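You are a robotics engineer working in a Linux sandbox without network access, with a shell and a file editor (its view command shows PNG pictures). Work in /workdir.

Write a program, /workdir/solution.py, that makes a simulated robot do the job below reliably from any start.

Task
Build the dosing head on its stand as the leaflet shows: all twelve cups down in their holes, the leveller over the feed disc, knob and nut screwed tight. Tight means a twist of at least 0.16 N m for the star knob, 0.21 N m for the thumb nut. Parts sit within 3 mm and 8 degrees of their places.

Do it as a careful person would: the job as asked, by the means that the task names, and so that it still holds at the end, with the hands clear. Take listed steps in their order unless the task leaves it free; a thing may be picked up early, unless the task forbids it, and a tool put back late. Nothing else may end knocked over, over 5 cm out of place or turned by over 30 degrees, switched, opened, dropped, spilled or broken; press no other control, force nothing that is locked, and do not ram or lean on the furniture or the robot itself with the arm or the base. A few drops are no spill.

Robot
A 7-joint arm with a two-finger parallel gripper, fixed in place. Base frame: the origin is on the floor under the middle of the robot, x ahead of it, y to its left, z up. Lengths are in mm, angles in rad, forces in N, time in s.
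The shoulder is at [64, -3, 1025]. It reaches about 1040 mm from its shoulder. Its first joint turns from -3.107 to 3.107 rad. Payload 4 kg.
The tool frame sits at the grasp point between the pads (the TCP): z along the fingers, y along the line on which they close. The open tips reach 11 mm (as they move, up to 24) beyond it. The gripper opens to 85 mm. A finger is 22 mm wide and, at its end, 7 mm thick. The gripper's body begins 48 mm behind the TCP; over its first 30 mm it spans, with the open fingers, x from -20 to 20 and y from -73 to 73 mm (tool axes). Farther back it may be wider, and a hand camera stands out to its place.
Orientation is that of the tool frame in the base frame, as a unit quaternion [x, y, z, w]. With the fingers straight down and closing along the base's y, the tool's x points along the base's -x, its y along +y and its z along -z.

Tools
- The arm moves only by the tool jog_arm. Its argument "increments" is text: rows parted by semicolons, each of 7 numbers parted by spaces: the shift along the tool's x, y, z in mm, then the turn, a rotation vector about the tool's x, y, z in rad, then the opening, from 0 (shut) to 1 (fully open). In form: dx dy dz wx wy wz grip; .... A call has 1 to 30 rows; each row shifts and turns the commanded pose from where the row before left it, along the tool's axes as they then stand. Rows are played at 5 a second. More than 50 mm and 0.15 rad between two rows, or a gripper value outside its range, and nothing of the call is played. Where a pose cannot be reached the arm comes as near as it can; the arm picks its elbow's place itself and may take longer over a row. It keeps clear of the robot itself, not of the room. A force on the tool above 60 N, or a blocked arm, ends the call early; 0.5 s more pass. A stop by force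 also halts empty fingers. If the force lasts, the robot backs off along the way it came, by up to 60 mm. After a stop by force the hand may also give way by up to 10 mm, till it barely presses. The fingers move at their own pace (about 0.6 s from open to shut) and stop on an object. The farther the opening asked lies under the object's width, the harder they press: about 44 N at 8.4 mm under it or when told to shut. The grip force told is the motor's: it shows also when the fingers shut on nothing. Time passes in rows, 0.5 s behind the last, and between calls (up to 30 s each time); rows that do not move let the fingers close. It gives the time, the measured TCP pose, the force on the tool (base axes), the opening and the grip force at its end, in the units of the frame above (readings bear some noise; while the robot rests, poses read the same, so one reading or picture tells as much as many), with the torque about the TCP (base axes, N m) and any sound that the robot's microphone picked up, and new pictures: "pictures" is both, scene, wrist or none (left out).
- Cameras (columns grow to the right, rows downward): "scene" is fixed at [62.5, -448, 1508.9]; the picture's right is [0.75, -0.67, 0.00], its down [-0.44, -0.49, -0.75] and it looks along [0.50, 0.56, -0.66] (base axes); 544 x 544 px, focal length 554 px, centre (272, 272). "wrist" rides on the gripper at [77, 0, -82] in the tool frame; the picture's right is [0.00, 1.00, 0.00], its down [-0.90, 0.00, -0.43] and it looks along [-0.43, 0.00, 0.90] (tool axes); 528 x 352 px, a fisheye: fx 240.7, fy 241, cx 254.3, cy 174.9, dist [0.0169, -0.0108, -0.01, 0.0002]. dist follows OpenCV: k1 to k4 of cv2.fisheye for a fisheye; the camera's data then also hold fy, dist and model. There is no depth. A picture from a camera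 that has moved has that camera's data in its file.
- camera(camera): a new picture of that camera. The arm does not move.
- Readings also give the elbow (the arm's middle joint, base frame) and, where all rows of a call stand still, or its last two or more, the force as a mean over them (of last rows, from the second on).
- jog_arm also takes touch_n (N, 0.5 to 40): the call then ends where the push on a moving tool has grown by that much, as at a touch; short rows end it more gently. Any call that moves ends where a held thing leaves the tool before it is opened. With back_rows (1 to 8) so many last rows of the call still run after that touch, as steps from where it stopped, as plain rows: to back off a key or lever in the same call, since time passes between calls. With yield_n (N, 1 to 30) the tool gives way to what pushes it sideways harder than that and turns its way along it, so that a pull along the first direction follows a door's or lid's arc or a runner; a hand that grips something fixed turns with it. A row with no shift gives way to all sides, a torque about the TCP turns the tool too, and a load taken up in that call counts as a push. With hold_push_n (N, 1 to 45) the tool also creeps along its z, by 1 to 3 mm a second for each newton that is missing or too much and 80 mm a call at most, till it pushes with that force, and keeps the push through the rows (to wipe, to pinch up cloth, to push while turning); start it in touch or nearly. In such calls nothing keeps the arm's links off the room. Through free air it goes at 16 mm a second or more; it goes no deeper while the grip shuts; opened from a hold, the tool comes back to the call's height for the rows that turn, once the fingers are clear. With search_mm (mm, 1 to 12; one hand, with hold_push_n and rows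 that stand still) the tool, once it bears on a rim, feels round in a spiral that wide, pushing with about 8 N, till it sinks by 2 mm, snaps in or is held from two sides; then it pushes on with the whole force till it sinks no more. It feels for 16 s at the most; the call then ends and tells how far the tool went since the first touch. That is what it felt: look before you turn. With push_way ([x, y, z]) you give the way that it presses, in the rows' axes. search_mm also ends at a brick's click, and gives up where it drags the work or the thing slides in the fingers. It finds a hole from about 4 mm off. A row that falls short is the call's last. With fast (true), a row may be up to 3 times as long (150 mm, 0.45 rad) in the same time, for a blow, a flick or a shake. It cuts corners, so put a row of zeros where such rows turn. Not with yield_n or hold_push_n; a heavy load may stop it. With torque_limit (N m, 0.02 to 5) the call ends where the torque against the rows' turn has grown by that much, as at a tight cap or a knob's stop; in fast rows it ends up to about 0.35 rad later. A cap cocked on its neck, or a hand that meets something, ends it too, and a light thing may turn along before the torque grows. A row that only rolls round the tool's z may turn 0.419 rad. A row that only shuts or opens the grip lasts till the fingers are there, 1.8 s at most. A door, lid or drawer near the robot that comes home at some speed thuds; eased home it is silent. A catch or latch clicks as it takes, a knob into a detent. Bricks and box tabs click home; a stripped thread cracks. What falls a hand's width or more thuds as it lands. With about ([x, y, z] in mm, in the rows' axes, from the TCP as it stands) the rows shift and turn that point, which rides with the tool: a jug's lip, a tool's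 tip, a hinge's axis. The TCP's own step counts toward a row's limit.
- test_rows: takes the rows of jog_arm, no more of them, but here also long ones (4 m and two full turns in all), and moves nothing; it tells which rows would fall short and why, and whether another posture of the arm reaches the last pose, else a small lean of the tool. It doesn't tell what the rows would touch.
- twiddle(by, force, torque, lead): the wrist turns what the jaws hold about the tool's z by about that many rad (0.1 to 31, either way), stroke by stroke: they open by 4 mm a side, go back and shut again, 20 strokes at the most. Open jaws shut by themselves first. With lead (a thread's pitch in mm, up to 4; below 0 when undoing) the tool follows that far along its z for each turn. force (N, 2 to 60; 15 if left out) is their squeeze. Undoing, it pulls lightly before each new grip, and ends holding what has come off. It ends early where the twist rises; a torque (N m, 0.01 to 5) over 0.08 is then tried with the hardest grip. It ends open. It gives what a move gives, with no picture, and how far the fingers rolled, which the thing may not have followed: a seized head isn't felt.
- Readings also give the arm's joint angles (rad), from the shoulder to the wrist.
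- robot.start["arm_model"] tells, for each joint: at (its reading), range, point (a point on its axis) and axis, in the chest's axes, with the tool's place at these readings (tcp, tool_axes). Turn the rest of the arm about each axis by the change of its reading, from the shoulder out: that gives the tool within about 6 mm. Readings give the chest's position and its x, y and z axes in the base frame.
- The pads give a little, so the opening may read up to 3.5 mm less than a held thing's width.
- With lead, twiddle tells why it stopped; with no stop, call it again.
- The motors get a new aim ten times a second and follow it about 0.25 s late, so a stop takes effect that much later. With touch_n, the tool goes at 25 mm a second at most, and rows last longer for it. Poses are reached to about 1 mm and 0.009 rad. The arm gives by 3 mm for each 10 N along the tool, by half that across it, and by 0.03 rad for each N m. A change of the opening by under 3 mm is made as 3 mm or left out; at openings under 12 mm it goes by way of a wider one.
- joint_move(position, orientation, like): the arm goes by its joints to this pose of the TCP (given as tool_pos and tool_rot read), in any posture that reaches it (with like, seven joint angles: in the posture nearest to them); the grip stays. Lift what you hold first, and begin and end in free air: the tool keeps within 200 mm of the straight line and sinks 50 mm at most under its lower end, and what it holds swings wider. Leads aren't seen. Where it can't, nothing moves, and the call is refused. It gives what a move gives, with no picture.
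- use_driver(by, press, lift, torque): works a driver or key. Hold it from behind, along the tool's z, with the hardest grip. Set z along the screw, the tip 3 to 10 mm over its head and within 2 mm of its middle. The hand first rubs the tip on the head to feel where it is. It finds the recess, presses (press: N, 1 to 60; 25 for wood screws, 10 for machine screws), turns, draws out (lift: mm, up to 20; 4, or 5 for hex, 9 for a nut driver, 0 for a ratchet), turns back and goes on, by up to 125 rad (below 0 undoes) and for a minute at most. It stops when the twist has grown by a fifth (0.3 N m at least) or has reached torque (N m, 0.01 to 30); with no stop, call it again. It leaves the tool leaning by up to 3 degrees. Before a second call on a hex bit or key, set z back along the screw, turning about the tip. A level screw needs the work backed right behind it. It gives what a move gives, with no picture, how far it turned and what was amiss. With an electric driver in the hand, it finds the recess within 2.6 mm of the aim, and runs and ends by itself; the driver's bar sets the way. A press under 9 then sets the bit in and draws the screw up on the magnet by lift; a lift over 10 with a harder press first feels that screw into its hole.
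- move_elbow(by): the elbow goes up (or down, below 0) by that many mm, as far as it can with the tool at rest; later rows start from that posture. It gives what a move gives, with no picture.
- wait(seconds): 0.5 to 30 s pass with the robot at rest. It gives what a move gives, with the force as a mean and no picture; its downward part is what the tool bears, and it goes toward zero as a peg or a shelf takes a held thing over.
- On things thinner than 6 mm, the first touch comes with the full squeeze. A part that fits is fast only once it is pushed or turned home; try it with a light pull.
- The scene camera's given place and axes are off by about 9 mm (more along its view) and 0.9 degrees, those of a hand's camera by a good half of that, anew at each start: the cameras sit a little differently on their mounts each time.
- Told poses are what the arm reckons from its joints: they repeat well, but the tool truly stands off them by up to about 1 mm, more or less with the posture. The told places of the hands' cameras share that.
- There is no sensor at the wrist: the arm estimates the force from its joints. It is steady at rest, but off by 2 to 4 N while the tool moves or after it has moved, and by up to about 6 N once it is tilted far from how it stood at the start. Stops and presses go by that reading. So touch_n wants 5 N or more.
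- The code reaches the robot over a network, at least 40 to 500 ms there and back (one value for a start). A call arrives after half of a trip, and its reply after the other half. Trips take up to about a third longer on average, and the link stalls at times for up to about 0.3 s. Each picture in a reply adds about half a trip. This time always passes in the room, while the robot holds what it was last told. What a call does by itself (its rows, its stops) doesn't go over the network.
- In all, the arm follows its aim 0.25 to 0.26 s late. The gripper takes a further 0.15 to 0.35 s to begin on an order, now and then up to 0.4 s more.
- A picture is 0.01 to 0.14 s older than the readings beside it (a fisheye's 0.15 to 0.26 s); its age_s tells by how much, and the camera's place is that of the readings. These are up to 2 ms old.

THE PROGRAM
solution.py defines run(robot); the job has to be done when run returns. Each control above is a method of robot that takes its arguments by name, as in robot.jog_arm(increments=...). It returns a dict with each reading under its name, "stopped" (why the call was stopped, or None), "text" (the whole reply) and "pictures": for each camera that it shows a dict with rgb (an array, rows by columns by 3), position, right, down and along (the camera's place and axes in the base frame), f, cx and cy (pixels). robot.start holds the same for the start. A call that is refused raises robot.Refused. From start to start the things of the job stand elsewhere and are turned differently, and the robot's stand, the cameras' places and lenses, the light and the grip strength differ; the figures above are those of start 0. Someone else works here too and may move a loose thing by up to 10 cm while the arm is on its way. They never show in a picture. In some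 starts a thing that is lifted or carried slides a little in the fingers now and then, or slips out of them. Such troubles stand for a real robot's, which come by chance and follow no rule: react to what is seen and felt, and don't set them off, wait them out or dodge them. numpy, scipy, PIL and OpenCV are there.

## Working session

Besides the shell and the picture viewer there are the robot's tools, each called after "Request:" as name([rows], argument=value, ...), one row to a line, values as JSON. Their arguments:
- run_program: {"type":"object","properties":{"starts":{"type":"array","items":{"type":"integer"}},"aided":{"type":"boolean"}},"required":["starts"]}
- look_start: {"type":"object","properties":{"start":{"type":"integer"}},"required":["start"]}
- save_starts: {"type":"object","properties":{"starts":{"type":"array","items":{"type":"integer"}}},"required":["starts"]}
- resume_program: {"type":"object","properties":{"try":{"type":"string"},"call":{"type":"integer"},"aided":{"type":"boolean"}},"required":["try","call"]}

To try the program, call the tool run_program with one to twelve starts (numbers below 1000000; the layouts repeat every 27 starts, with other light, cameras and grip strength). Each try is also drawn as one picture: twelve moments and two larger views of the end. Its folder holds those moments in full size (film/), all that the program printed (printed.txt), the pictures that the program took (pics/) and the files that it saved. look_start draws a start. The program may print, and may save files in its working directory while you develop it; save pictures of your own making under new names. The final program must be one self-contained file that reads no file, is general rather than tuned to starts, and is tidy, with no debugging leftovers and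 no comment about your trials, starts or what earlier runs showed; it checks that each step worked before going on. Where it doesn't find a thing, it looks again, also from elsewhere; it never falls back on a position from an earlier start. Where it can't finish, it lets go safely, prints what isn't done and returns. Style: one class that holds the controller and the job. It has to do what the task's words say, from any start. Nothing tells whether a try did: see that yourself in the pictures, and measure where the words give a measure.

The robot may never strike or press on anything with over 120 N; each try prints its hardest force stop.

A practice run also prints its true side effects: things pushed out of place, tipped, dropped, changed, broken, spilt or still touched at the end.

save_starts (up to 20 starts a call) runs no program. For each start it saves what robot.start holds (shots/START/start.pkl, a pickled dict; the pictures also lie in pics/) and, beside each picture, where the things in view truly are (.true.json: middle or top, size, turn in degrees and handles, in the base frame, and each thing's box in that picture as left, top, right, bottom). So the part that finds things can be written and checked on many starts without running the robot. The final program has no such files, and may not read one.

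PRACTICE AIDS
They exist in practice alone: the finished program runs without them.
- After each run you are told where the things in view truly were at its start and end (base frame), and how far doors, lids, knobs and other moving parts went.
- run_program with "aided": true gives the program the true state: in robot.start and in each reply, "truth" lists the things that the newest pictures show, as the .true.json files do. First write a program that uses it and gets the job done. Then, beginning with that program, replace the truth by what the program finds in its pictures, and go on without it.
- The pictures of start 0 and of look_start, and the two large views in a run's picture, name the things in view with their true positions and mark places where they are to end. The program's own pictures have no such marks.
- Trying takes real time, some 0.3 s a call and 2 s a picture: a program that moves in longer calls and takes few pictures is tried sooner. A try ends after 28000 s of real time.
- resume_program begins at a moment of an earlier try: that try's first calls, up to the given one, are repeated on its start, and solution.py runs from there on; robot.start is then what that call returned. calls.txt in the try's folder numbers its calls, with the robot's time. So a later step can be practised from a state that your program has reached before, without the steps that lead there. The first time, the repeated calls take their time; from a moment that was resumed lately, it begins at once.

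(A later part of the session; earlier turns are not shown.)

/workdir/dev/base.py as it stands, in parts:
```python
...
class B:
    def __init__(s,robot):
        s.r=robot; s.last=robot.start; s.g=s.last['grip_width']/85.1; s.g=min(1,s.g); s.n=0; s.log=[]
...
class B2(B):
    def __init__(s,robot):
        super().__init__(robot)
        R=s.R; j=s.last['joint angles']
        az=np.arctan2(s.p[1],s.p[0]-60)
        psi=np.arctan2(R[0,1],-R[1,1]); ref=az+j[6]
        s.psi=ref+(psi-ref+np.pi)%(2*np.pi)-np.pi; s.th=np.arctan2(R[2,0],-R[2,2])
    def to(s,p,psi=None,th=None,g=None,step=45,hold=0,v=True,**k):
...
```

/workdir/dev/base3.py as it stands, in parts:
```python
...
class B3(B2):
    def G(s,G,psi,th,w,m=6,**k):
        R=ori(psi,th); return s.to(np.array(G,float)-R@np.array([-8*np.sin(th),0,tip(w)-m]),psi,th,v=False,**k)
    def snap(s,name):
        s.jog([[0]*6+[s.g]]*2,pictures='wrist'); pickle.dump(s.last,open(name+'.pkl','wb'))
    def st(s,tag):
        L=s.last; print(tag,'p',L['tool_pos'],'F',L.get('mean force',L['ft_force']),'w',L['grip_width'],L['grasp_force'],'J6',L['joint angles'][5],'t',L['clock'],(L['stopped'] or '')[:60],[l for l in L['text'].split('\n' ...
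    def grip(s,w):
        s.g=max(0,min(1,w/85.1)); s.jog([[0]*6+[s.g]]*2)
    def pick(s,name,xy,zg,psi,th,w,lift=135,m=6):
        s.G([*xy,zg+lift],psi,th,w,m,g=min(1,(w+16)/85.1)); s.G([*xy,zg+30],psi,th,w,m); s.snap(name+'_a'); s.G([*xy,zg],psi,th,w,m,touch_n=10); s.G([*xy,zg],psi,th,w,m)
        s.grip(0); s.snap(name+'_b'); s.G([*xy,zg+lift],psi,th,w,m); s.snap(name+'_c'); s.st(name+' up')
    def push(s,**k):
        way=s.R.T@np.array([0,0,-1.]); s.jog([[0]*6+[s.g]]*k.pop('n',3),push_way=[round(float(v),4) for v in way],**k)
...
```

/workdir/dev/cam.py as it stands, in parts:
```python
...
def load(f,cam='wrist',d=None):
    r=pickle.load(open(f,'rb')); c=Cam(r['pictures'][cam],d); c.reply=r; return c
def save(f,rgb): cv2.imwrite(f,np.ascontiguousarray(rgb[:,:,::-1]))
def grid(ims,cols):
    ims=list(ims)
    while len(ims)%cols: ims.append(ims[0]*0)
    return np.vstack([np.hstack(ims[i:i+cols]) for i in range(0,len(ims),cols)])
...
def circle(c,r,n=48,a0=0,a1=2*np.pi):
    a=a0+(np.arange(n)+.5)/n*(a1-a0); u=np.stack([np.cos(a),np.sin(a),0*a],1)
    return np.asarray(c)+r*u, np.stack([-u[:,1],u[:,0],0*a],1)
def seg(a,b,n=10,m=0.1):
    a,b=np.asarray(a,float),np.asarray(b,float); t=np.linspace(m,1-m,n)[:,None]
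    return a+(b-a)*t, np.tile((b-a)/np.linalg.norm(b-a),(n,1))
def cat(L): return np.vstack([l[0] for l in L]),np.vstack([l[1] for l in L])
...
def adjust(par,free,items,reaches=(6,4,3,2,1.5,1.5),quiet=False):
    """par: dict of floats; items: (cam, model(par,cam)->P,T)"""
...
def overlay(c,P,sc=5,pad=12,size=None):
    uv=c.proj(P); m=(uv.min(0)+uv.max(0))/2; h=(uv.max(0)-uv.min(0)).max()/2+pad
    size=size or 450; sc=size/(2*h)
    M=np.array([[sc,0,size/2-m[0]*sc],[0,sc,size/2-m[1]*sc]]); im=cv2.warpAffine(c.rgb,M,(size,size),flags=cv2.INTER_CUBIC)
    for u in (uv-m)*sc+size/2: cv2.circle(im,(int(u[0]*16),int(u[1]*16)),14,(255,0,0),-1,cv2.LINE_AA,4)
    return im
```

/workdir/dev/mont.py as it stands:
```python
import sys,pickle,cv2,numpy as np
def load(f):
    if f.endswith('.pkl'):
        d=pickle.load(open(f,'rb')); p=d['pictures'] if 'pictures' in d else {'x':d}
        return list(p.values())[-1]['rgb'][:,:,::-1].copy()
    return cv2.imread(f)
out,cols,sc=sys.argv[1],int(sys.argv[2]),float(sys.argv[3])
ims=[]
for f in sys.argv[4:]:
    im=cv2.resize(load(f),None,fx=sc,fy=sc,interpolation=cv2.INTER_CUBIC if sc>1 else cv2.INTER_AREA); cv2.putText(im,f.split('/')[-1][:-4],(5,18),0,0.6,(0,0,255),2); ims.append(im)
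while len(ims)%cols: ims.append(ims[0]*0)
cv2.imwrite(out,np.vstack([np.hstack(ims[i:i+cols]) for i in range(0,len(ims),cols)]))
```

View /workdir/v/a.png

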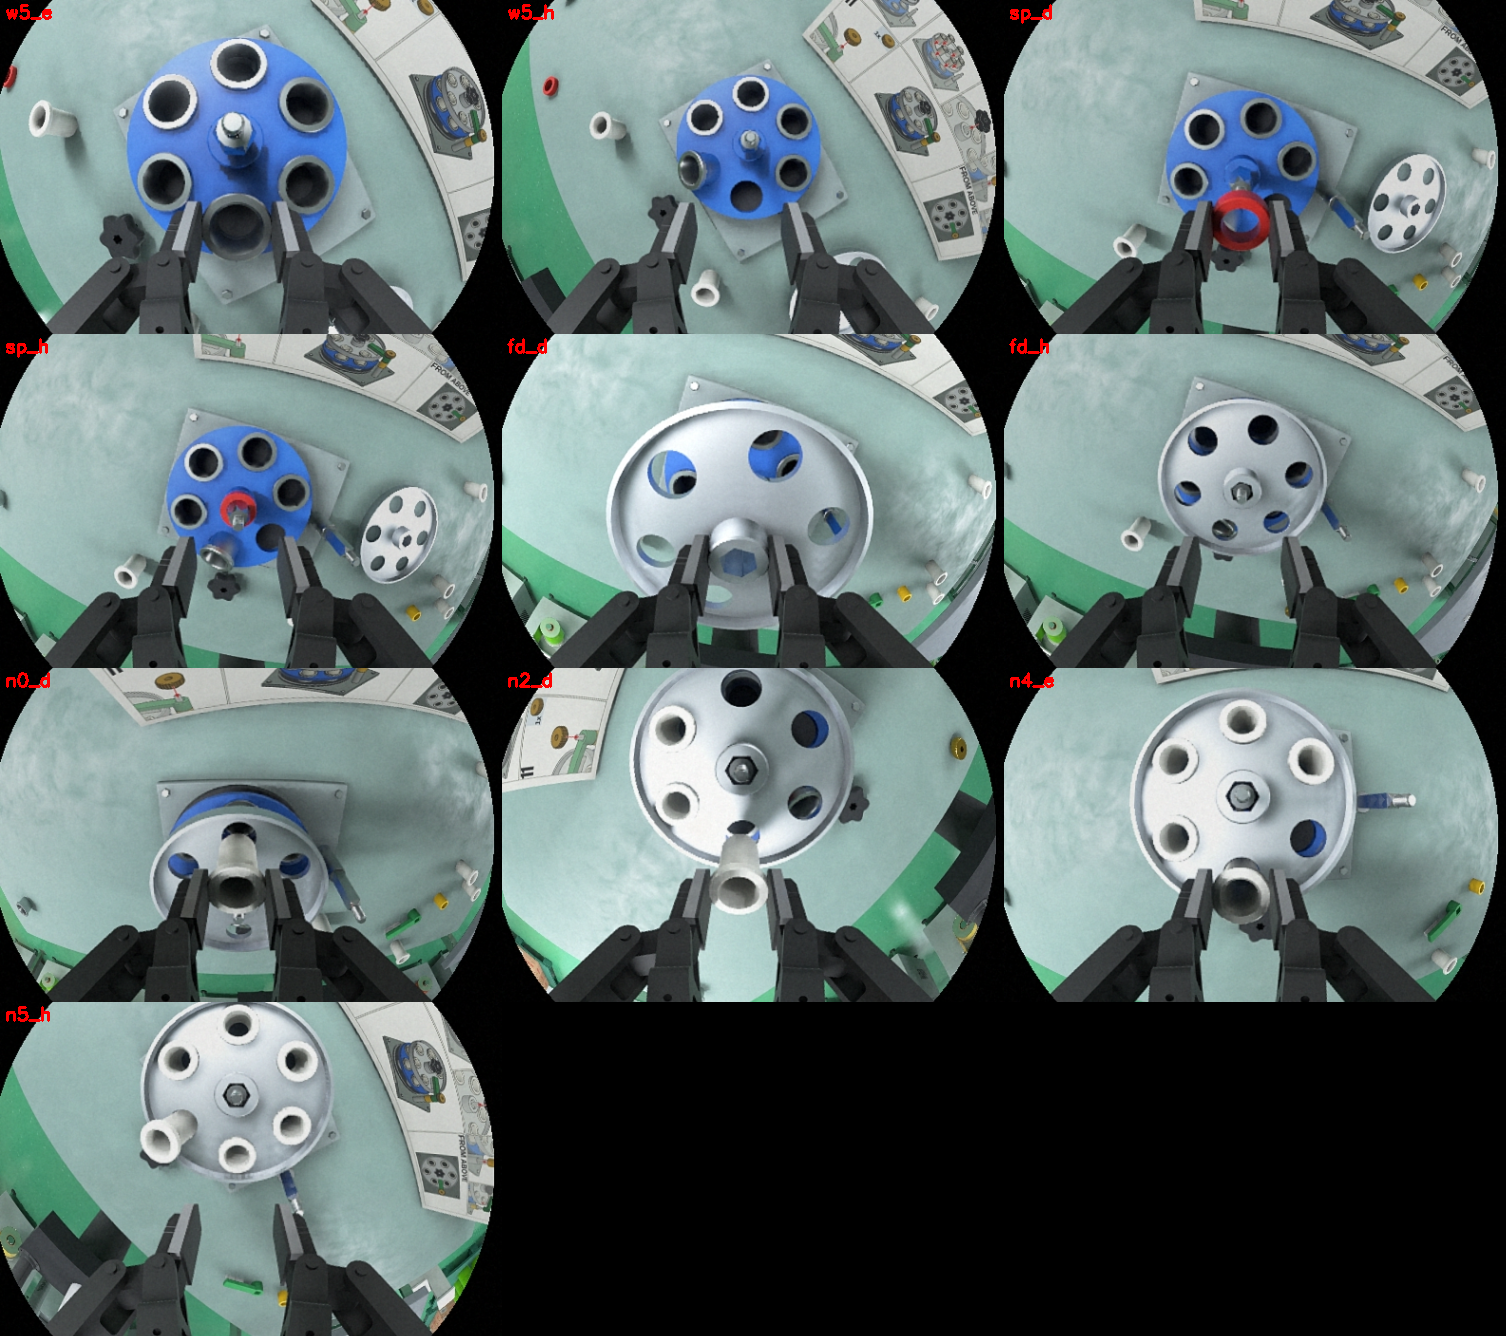

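```bash
cd /workdir
cat > dev/e4.py <<'E'
def tw(b,tag,**k):
    b.last=b.r.twiddle(**k); L=b.last; print(tag,L['tool_pos'],L['ft_force'],L['torque'],L['grip_width'],L['clock'],L['joint angles'][6],'|',' / '.join(L['text'].split('\n')[12:])); b.g=L['grip_width']/85.1; return L
def run(robot):
    b=B3(robot)
    b.to([420,150,960],0.3,0.3,v=False)
    b.pick('bush',(459,93),752,-0.6,0.45,32)
    b.G([*S,885],-0.6,0.45,32); b.G([*S,768],-0.6,0.45,32,touch_n=8); b.st('in')
    b.grip(44); b.G([*S,890],-0.6,0.45,32)
    b.pick('cd',(686,387),760,0.4,0.25,31)
    p=0.4+np.radians(8-60)
    b.G([*S,895],p,0.25,31); b.G([*S,792],p,0.25,31,touch_n=8); b.st('in'); b.grip(44); b.to([*b.p[:2],910],v=False)
    b.pick('sp',(439,466),749,0.9,0.2,32,m=5)
    b.G([*S,885],0.3,0.2,32,m=5); b.G([*S,807],0.3,0.2,32,m=5,touch_n=8); b.st('in'); b.grip(44); b.to(b.p+[0,0,90],v=False)
    b.pick('fd',(676,-32),758,0.,0.0,31)
    p=np.radians(20)
    b.G([*S,895],p,0.,31); b.G([*S,828],p,0.,31,touch_n=8); b.st('in'); b.grip(44); b.to(b.p+[0,0,70],v=False); b.snap('fd_h')
    b.pick('kn',(542,193),756,np.radians(9),0,41,m=8)
    b.G([*S,890],0.3,0,41,m=8); b.snap('kn_d'); b.G([*S,855],0.3,0,41,m=8,touch_n=6); b.st('in'); b.snap('kn_e')
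    b.push(hold_push_n=6); b.st('push')
    for i in range(5):
        L=tw(b,'tw',by=25,lead=1.25,torque=0.25,force=15); b.snap(f'kn_t{i}')
        if L['stopped']: break
    b.to([*b.p[:2],910],v=False); b.snap('kn_h')
    b.pick('sl',(548,-169),760,0,0,22)
    b.G([*PO,895],0,0,22); b.snap('sl_d'); b.G([*PO,818],0,0,22,touch_n=6); b.st('in'); b.snap('sl_e'); b.grip(32); b.to([*b.p[:2],910],v=False); b.snap('sl_h')
    b.pick('lv',(506.6,-88.5),757,np.radians(-57),0,14)
    p=np.radians(-89.5); Q=PO-24*np.array([np.cos(p),np.sin(p)])
    b.G([*Q,895],p,0,14); b.snap('lv_d'); b.G([*Q,841],p,0,14,touch_n=6); b.st('in'); b.snap('lv_e')
E
cat dev/base.py dev/base3.py dev/e4.py > solution.py
```

```text
(no output)
```

Request:
run_program(starts=[0], aided=true)

```text
start 0: the program ran to its end; ended at 343 s after 105 calls; force stops 0; side effects: doser leveller is still touched; picture: runs/011_start0/film.png
truly, at the start (base frame, mm): thrust bush middle [459.0, 93.0, 748.0], turned 13.0 degrees; cup disc middle [686.0, 387.0, 753.0], turned 22.0 degrees; wide cup middle [429.0, 151.0, 754.0], turned 83.0 degrees; wide cup middle [448.0, 378.0, 754.0], turned -81.0 degrees; wide cup middle [545.0, 397.0, 754.0], turned -6.0 degrees; wide cup middle [401.0, 312.0, 754.0], turned 8.0 degrees; wide cup middle [563.0, 585.0, 754.0], turned 171.0 degrees; wide cup middle [521.0, 662.0, 754.0], turned 146.0 degrees; dose spacer middle [439.0, 466.0, 746.0], turned -22.0 degrees; feed disc middle [676.0, -32.0, 752.0], turned -110.0 degrees; narrow cup middle [530.0, 317.0, 763.0], turned -65.0 degrees; narrow cup middle [541.0, 91.0, 763.0], turned -105.0 degrees; narrow cup middle [570.0, -261.0, 763.0], turned -167.0 degrees; narrow cup middle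 [619.0, -196.0, 763.0], turned -84.0 degrees; narrow cup middle [800.0, -170.0, 763.0], turned 66.0 degrees; narrow cup middle [430.0, -112.0, 763.0], turned 152.0 degrees
truly, at the end (base frame, mm): thrust bush middle [510.0, 12.0, 748.0], turned 10.0 degrees; cup disc middle [665.0, 210.0, 771.0], turned -30.0 degrees; wide cup middle [429.0, 151.0, 754.0], turned 83.0 degrees; wide cup middle [448.0, 378.0, 754.0], turned -81.0 degrees; wide cup middle [545.0, 397.0, 754.0], turned -6.0 degrees; wide cup middle [401.0, 312.0, 754.0], turned 8.0 degrees; wide cup middle [563.0, 585.0, 754.0], turned 171.0 degrees; feed disc middle [665.0, 210.0, 808.0], turned -90.0 degrees; narrow cup middle [530.0, 317.0, 763.0], turned -65.0 degrees; narrow cup middle [541.0, 91.0, 763.0], turned -105.0 degrees; narrow cup middle [570.0, -261.0, 763.0], turned -167.0 degrees; narrow cup middle [619.0, -196.0, 763.0], turned -84.0 degrees; narrow cup middle [800.0, -170.0, 763.0], turned 66.0 degrees; narrow cup middle [430.0, -112.0, 763.0], turned 152.0 degrees; post sleeve middle [666.0, 113.0, 811.0], turned 35.0 degrees; leaf leveller middle [666.0, 139.0, 856.0], turned -89.0 degrees
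bush up p [455.2, 95.6, 904.6] F [0.73, 0.34, -1.02] w 0.0 34.6 J6 0.476 t 17.3  []
in p [660.4, 212.7, 877.2] F [1.0, 0.1, 1.2] w 0.0 35.4 J6 0.813 t 21.1 stopped in row 1: the force on the tool changed by as much a []
cd up p [683.6, 385.6, 912.5] F [-0.74, -1.21, 0.12] w 31.4 43.4 J6 1.162 t 35.3  []
in p [663.2, 210.9, 808.8] F [1.7, 0.7, -0.8] w 31.4 44.1 J6 0.827 t 42.2  []
sp up p [436.9, 464.8, 900.3] F [1.11, -0.43, -0.06] w 30.3 43.9 J6 0.867 t 59.2  []
in p [662.4, 209.6, 825.2] F [1.1, -1.6, 0.4] w 30.3 43.9 J6 0.787 t 66.3 stopped in row 2: the force on the tool changed by as much a []
fd up p [676.5, -32.3, 910.4] F [0.66, 0.0, -1.79] w 31.8 44.1 J6 1.304 t 80.9  []
in p [664.8, 209.9, 845.7] F [2.7, 2.1, -3.3] w 31.8 43.3 J6 1.206 t 85.9  []
kn up p [541.0, 192.1, 904.6] F [1.18, -1.11, -1.22] w 44.0 43.9 J6 1.056 t 100.6  []
in p [665.0, 210.1, 874.4] F [-0.1, 0.4, 1.3] w 44.0 43.4 J6 1.281 t 105.1 stopped in row 1: the force on the tool changed by as much a []
push p [664.9, 210.1, 874.4] F [0.84, 1.42, 3.83] w 44.0 43.4 J6 1.279 t 107.3  []
tw [665.0, 209.9, 871.7] [-0.6, 1.9, 1.5] [-0.41, 0.03, 0.09] 64.8 171.9 -2.735 | fingers rolled: 15.533 / strokes: 6
tw [664.3, 209.7, 870.3] [0.3, 1.1, 0.3] [-0.25, 0.11, -0.03] 64.8 233.9 -2.747 | fingers rolled: 12.566 / strokes: 5
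tw [664.6, 210.1, 869.2] [0.4, 1.5, -0.6] [-0.24, 0.16, 0.04] 64.8 299.2 0.012 | fingers rolled: 9.442 / strokes: 6 / stopped: the twist at the wrist rose to the torque asked for
sl up p [547.5, -168.9, 913.4] F [0.2, 0.13, 1.48] w 21.5 43.8 J6 1.082 t 313.9  []
in p [665.5, 112.7, 835.6] F [-1.3, 2.4, 0.3] w 20.7 43.7 J6 1.124 t 320.6  []
lv up p [506.7, -88.4, 909.8] F [1.05, -1.42, 1.42] w 15.9 44.1 J6 0.976 t 336.6  []
in p [665.8, 136.1, 880.2] F [0.2, 1.2, -0.5] w 15.9 44.2 J6 1.262 t 342.0 stopped in row 2: the force on the tool changed by as much a []
```

```bash
cd /workdir; python3 dev/mont.py v/a.png 3 0.95 runs/011_start0/{bush_a,kn_b,kn_e,kn_t0,kn_t2,kn_h,sl_d,sl_e,sl_h,lv_b,lv_d,lv_e}.pkl; tail -4 runs/011_start0/calls.txt; head -7 runs/011_start0/calls.txt
```

```text
102 338.6 s jog_arm
103 339.6 s jog_arm
104 342.0 s jog_arm
105 343.0 s jog_arm
1 5.2 s jog_arm
2 7.3 s jog_arm
3 8.7 s jog_arm
4 9.7 s jog_arm
5 11.5 s jog_arm
6 12.3 s jog_arm
7 13.8 s jog_arm
```

View /workdir/v/a.png

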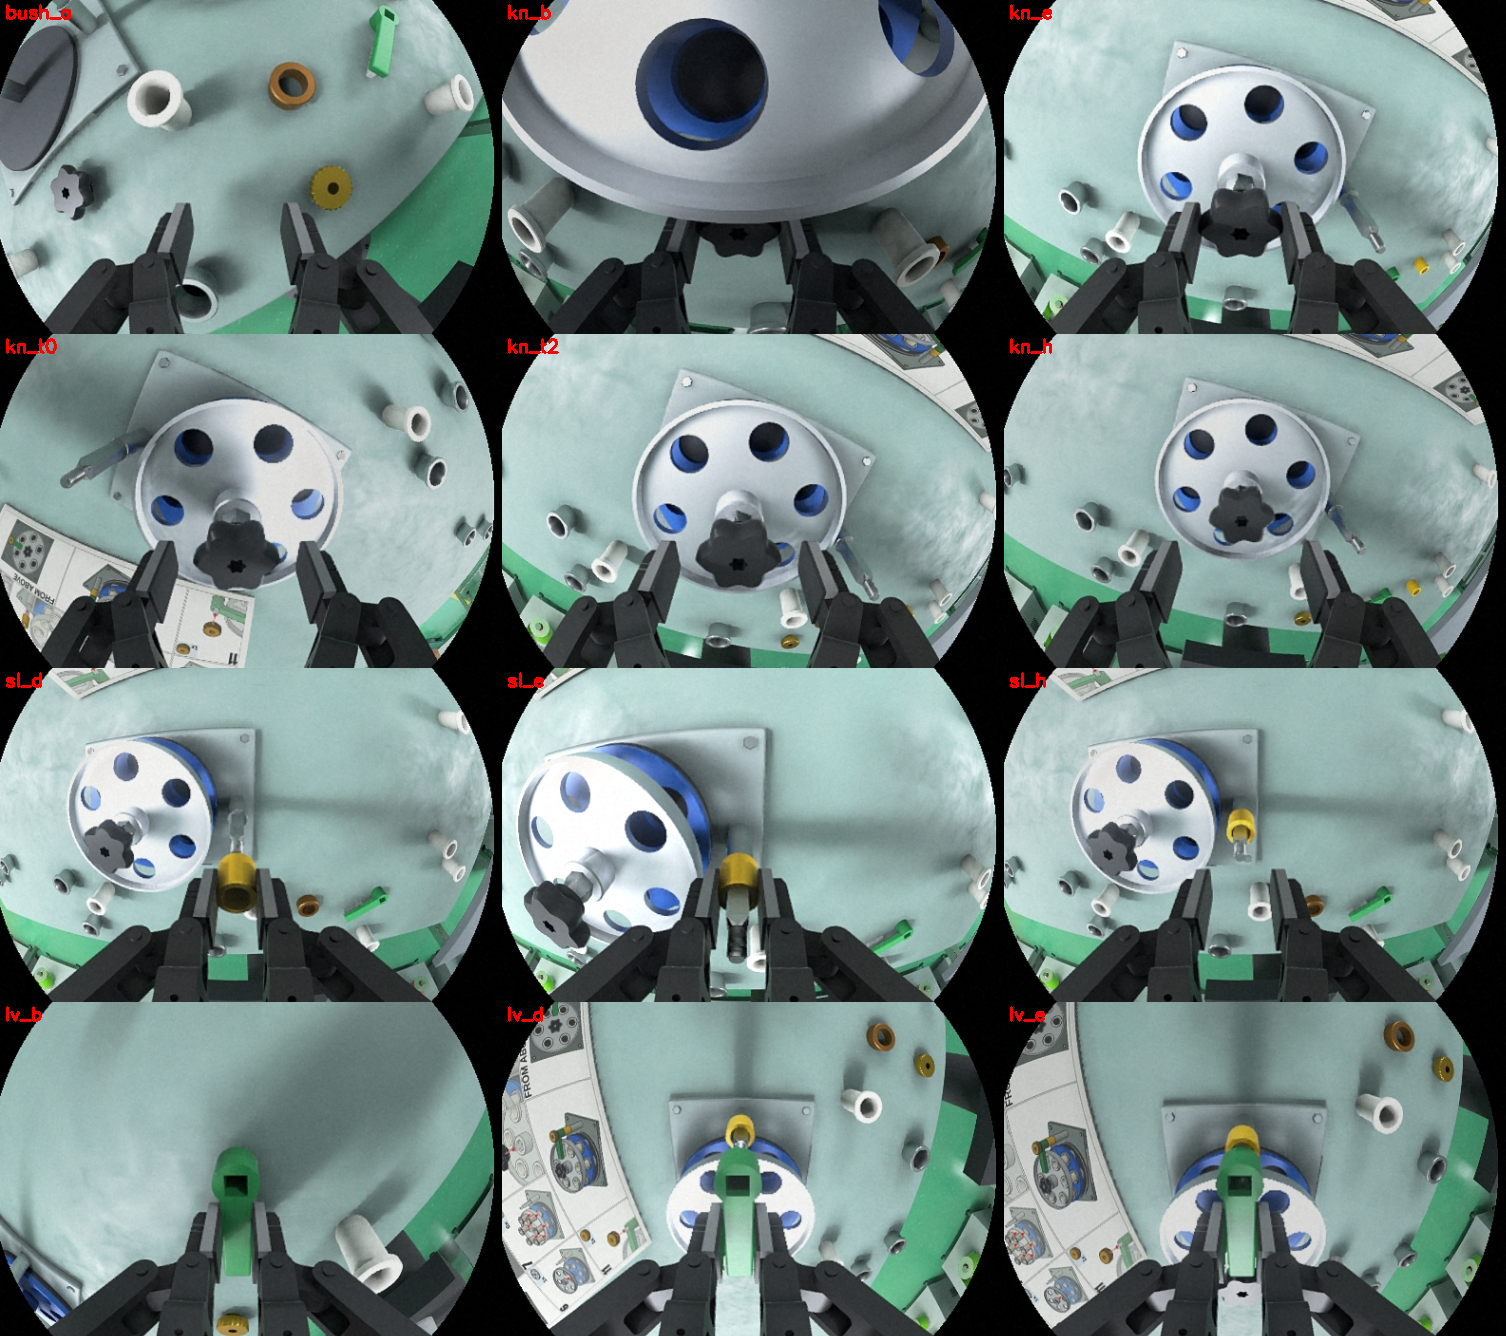

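```bash
cd /workdir
cat > dev/e4.py <<'E'
def tw(b,tag,**k):
    b.last=b.r.twiddle(**k); L=b.last; print(tag,k.get('torque'),L['tool_pos'],L['torque'],L['grip_width'],L['clock'],L['joint angles'][6],'|',' / '.join(L['text'].split('\n')[12:])); b.g=L['grip_width']/85.1; return L
def re(b): B2.__init__(b,type('R',(),dict(start=b.last))); b.r=b.rr
def run(robot):
    b=B3(robot); b.rr=robot; b.st('begin')
    if not 12<b.last['grip_width']<18: return
    b.g=0
    b.push(hold_push_n=10,search_mm=3); print(b.last['text'].split('\n')[12:]); b.st('search'); b.snap('lv_f')
    b.grip(26); b.to([*b.p[:2],915],v=False); b.snap('lv_h')
    b.pick('nt',(437,30),751,0,0,30,m=7)
    if b.last['grip_width']<20: return
    b.G([*PO,890],0.,0,30,m=7); b.snap('nt_d'); b.G([*PO,858],0.,0,30,m=7,touch_n=6); b.st('in'); b.snap('nt_e')
    b.push(hold_push_n=6); b.st('push')
    for i in range(7):
        L=tw(b,'tw',by=25,lead=1.25,torque=0.28,force=15); b.snap(f'nt_t{i}')
        if L['stopped']: break
    for t in (0.28,0.4,0.55,0.75,1.0):
        tw(b,'tw',by=2,lead=1.25,torque=t,force=30)
    re(b); b.to([*b.p[:2],915],v=False); b.to(b.p,0.,0.,v=False); b.snap('nt_h')
    b.G([*S,890],0.,0,44,m=8,g=0.75); b.G([*S,853],0.,0,44,m=8,touch_n=8); b.st('knob')
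    for t in (0.25,0.35,0.5,0.7,1.0,1.4):
        tw(b,'tw',by=2,lead=1.25,torque=t,force=30)
    re(b); b.to([*b.p[:2],915],v=False); b.to([560,150,900],0.,0.3,v=False); b.snap('end')
E
cat dev/base.py dev/base3.py dev/e4.py > solution.py
```

```text
(no output)
```

Request:
resume_program(try="runs/011_start0", call=105, aided=true)

```text
start 0: the program ran to its end; ended at 720 s after 44 calls; force stops 0; side effects: none; picture: runs/012_start0/film.png
truly, at the start (base frame, mm): thrust bush middle [459.0, 93.0, 748.0], turned 13.0 degrees; cup disc middle [686.0, 387.0, 753.0], turned 22.0 degrees; wide cup middle [429.0, 151.0, 754.0], turned 83.0 degrees; wide cup middle [448.0, 378.0, 754.0], turned -81.0 degrees; wide cup middle [545.0, 397.0, 754.0], turned -6.0 degrees; wide cup middle [401.0, 312.0, 754.0], turned 8.0 degrees; wide cup middle [563.0, 585.0, 754.0], turned 171.0 degrees; wide cup middle [521.0, 662.0, 754.0], turned 146.0 degrees; dose spacer middle [439.0, 466.0, 746.0], turned -22.0 degrees; feed disc middle [676.0, -32.0, 752.0], turned -110.0 degrees; narrow cup middle [530.0, 317.0, 763.0], turned -65.0 degrees; narrow cup middle [541.0, 91.0, 763.0], turned -105.0 degrees; narrow cup middle [570.0, -261.0, 763.0], turned -167.0 degrees; narrow cup middle [619.0, -196.0, 763.0], turned -84.0 degrees; narrow cup middle [800.0, -170.0, 763.0], turned 66.0 degrees; narrow cup middle [430.0, -112.0, 763.0], turned 152.0 degrees
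truly, at the end (base frame, mm): thrust bush middle [510.0, 12.0, 748.0], turned 10.0 degrees; cup disc middle [665.0, 210.0, 771.0], turned -30.0 degrees; wide cup middle [429.0, 151.0, 754.0], turned 83.0 degrees; wide cup middle [448.0, 378.0, 754.0], turned -81.0 degrees; wide cup middle [545.0, 397.0, 754.0], turned -6.0 degrees; wide cup middle [401.0, 312.0, 754.0], turned 8.0 degrees; wide cup middle [563.0, 585.0, 754.0], turned 171.0 degrees; wide cup middle [521.0, 662.0, 754.0], turned 146.0 degrees; feed disc middle [665.0, 210.0, 808.0], turned -90.0 degrees; narrow cup middle [530.0, 317.0, 763.0], turned -65.0 degrees; narrow cup middle [541.0, 91.0, 763.0], turned -105.0 degrees; narrow cup middle [570.0, -261.0, 763.0], turned -167.0 degrees; narrow cup middle [619.0, -196.0, 763.0], turned -84.0 degrees; narrow cup middle [800.0, -170.0, 763.0], turned 66.0 degrees; narrow cup middle [430.0, -112.0, 763.0], turned 152.0 degrees; post sleeve middle [666.0, 113.0, 811.0], turned 34.0 degrees
, 1.21, 0.01] w 29.6 43.5 J6 0.841 t 367.6  []
in p [666.3, 111.3, 887.7] F [0.6, 0.4, 1.8] w 29.6 43.9 J6 1.243 t 372.4 stopped in row 1: the force on the tool changed by as much a []
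push p [666.4, 111.3, 887.7] F [-0.21, 0.3, 4.5] w 29.6 44.0 J6 1.241 t 374.6  []
tw 0.28 [664.6, 112.8, 878.3] [0.2, 0.13, -0.14] 44.0 437.4 -2.848 | fingers rolled: 15.533 / strokes: 6
tw 0.28 [665.1, 113.6, 875.3] [0.09, 0.28, -0.03] 44.0 510.6 -2.866 | fingers rolled: 15.708 / strokes: 6
tw 0.28 [664.9, 113.1, 874.5] [-0.02, 0.38, -0.04] 42.5 564.6 -0.686 | fingers rolled: 7.871 / strokes: 5 / stopped: the twist at the wrist rose to the torque asked for
tw 0.28 [664.9, 113.0, 874.8] [0.07, 0.05, 0.02] 44.0 577.9 -0.803 | fingers rolled: 0.14 / strokes: 2 / stopped: the twist at the wrist rose to the torque asked for
tw 0.4 [664.8, 113.0, 874.9] [0.1, -0.09, 0.06] 42.2 589.9 -0.948 | fingers rolled: 0.017 / strokes: 2 / stopped: the twist at the wrist rose to the torque asked for
tw 0.55 [664.8, 113.1, 875.0] [0.09, -0.14, -0.15] 42.2 602.0 -1.108 | fingers rolled: 0.017 / strokes: 2 / stopped: the twist at the wrist rose to the torque asked for
tw 0.75 [664.8, 113.3, 874.9] [0.01, 0.31, -0.04] 42.2 614.6 -1.223 | fingers rolled: 0.017 / strokes: 2 / stopped: the twist at the wrist rose to the torque asked for
tw 1.0 [664.5, 112.7, 874.9] [-0.06, 0.01, -0.01] 41.4 631.3 -2.051 | fingers rolled: 2.007 / strokes: 3
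knob p [664.1, 209.8, 866.6] F [1.1, -0.3, 2.1] w 63.6 0.0 J6 1.258 t 640.3  []
tw 0.25 [664.2, 209.8, 867.4] [0.06, 0.33, -0.18] 61.0 653.2 -0.527 | fingers rolled: 0.209 / strokes: 2 / stopped: the twist at the wrist rose to the torque asked for
tw 0.35 [664.6, 209.8, 867.5] [0.3, 0.27, 0.01] 57.0 666.2 -0.527 | fingers rolled: 0.017 / strokes: 2 / stopped: the twist at the wrist rose to the torque asked for
tw 0.5 [664.7, 209.8, 867.7] [0.19, 0.49, 0.14] 57.0 678.8 -0.518 | fingers rolled: 0.0 / strokes: 2 / stopped: the twist at the wrist rose to the torque asked for
tw 0.7 [664.8, 209.9, 867.8] [0.04, 0.58, 0.08] 57.4 691.5 -0.522 | fingers rolled: 0.017 / strokes: 2 / stopped: the twist at the wrist rose to the torque asked for
tw 1.0 [664.2, 209.9, 868.3] [-0.15, 0.31, -0.13] 57.4 703.6 -0.524 | fingers rolled: 0.035 / strokes: 2 / stopped: the twist at the wrist rose to the torque asked for
tw 1.4 [663.9, 209.9, 868.8] [-0.05, 0.07, 0.05] 57.4 716.2 -0.539 | fingers rolled: 0.017 / strokes: 2 / stopped: the twist at the wrist rose to the torque asked for
```

```bash
cd /workdir; head -4 runs/012_start0/printed.txt | cut -c1-330; python3 dev/mont.py v/a.png 3 0.95 runs/012_start0/{lv_f,lv_h,nt_d,nt_e,nt_t0,nt_t1,nt_t2,nt_h,end}.pkl
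```

```text
begin p [665.7, 135.8, 880.4] F [0.29, 1.13, -0.49] w 15.9 43.7 J6 1.262 t 343.0  []
['chest position: [-0.1, -0.0, 1024.8]', 'chest axes: [[1.0, 0.0, 0.0], [0.0, 1.0, 0.0], [0.0, 0.0, 1.0]]', 'stopped in row 3: it sank and bears again, or is held from two sides; the commanded pose is now the measured one']
search p [665.1, 137.9, 860.0] F [-0.87, 1.96, 6.99] w 15.9 44.0 J6 1.223 t 350.7 stopped in row 3: it sank and bears again, or is held from t []
nt up p [437.0, 30.0, 902.5] F [0.38, 1.21, 0.01] w 29.6 43.5 J6 0.841 t 367.6  []
```

View /workdir/v/a.png

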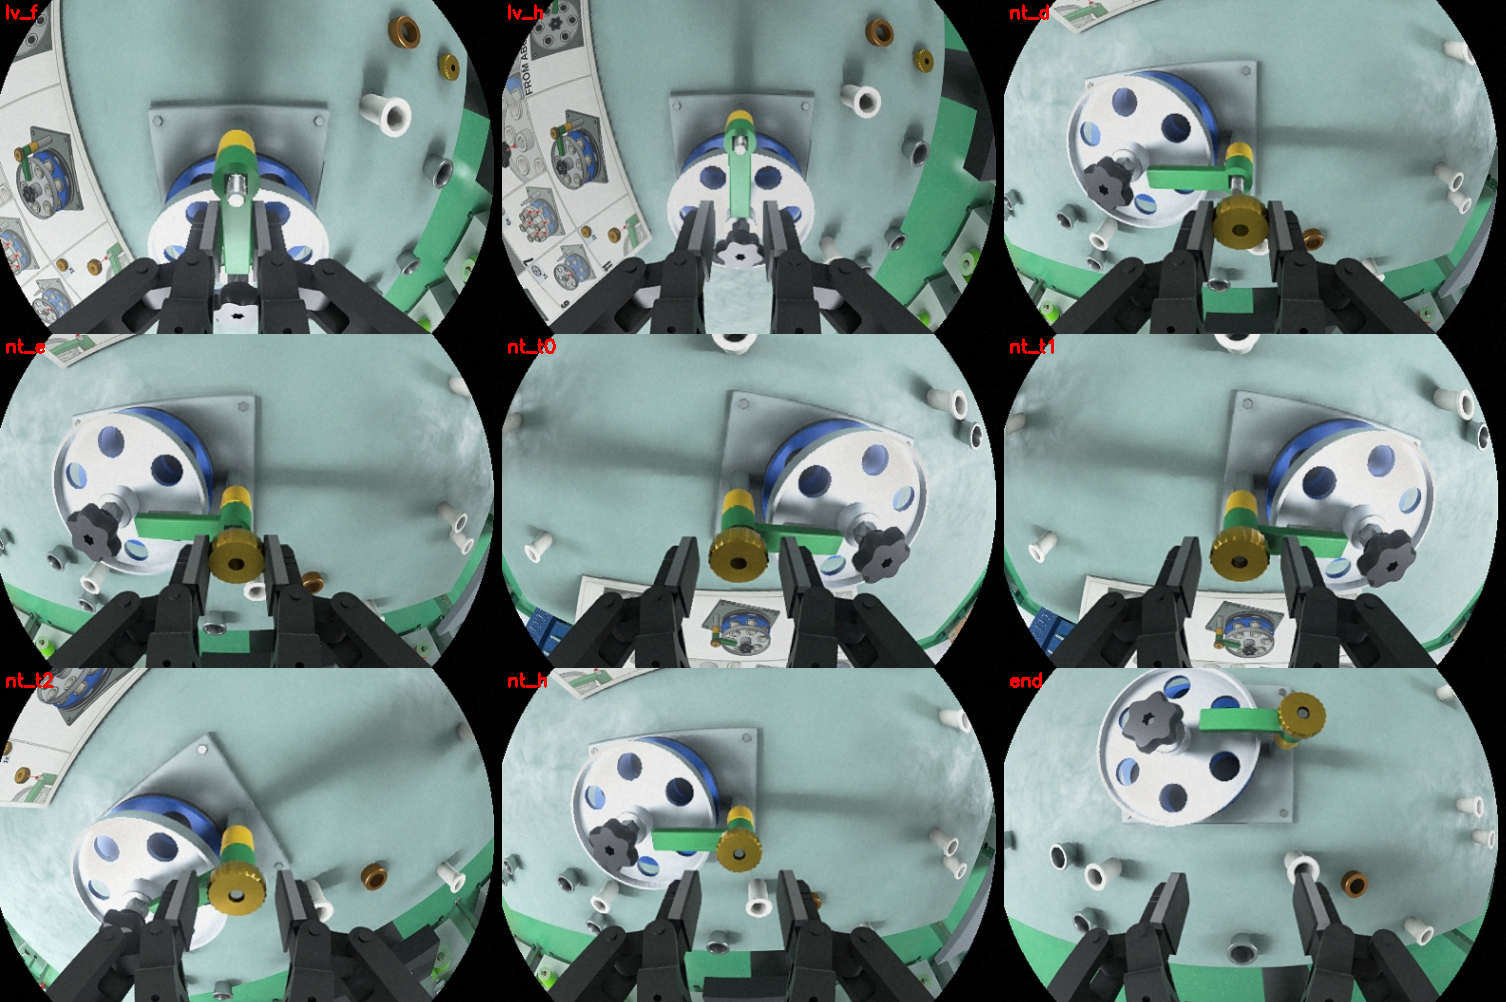

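```bash
cd /workdir
mkdir -p src; cat > dev/g1.py <<'E'
# geometry refit on start 0 with the dark disc at 758
import sys,json; sys.path.insert(0,'dev')
from cam import *
names=['004_start0/'+k for k in 'st0 st1 st2 st3'.split()]+['007_start0/s%02d'%i for i in range(4)]+['008_start0/bush_g','005_start0/s00','005_start0/s02','005_start0/s04','005_start0/s06']
V=[load(f'runs/{n}.pkl') for n in names]
par=json.load(open('dev/par0.json')); print(par)
par.update(sz=758,R=75.5,a=-1.5708,l=80,r=80,b=82,f=118,pz=750)
def disc(p,c): return circle([p['sx'],p['sy'],p['sz']],p['R'],72)
def plate(p,c):
    u=np.array([np.cos(p['a']),np.sin(p['a']),0]); v=np.array([-u[1],u[0],0]); o=np.array([p['sx'],p['sy'],p['pz']])
    C=[o+p['f']*u+p['l']*v,o-p['b']*u+p['l']*v,o-p['b']*u-p['r']*v,o+p['f']*u-p['r']*v]
    return cat([seg(C[i],C[(i+1)%4],14,.04) for i in range(4)])
for c in V: print(c.pos.round(),end=' ')
par=adjust(par,['d0','d1','d2','d3','d4','d5','sx','sy','R'],[(c,disc) for c in V])
par=adjust(par,['a','l','r','b','f','pz'],[(c,plate) for c in V],reaches=(4,3,2,1.5))
json.dump(par,open('dev/par0b.json','w'))
ims=[]
for c in V[:4]+V[5:7]:
    ims.append(overlay(c,np.vstack([disc(par,c)[0],plate(par,c)[0]]),size=520))
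save('v/a.png',grid(ims,3))
E
python3 dev/g1.py
```

```text
{'cx': 685.4459604500454, 'cy': 386.62467887355456, 'cz': 748.5691590906873, 'ca': -0.1449338075795299, 'cpr': 51.954613074101005, 'chr': 16.63520926867059, 'cR': 74.91249528999658, 'fx': 675.6315102857693, 'fy': -31.764172033656013, 'fz': 746.0434785658593, 'fa': 0.6891598550058361, 'fpr': 51.980524606944826, 'fhr': 12.874195262792567, 'fR': 76.07271775294448, 'frz': 751.4891858840703, 'sx': 664.6390293110761, 'sy': 209.85422128563425, 'sz': 756.5006093836781, 'sR': 76.09096550116652, 'd0': 1.6690935827363584, 'd1': -2.0003030946897993, 'd2': 4.1533481133371986, 'd3': -0.00786389524938086, 'd4': 0.004100134974051529, 'd5': 0.006209580931232526, 'd6': 0}
[ 674.  181. 1035.] [ 674.  181. 1035.] [536. 190. 961.] [516. 121. 962.] [ 667.  212. 1011.] [ 645.  290. 1001.] [628. 224. 999.] [697. 138. 999.] [ 688.  192. 1011.] [ 655.  205. 1060.] [ 723.  226. 1020.] [ 592.  235. 1020.] [ 708.  176. 1000.] med res [0.5, 0.19, 0.78, 0.55, 0.24, 0.11, 0.12, 0.34, 0.14, 0.14, 0.13, 0.1, 0.11]
{'d0': 0.72, 'd1': -2.38, 'd2': 2.91, 'd3': -0.0101, 'd4': 0.0074, 'd5': 0.0072, 'sx': 664.54, 'sy': 209.86, 'R': 75.99}
med res [0.59, 0.2, 0.43, 0.57, 0.33, 0.21, 0.12, 0.24, 0.28, 0.15, 0.17, 0.31, 0.24]
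{'a': -1.5741, 'l': 78.75, 'r': 79.24, 'b': 84.62, 'f': 114.44, 'pz': 748.63}
```

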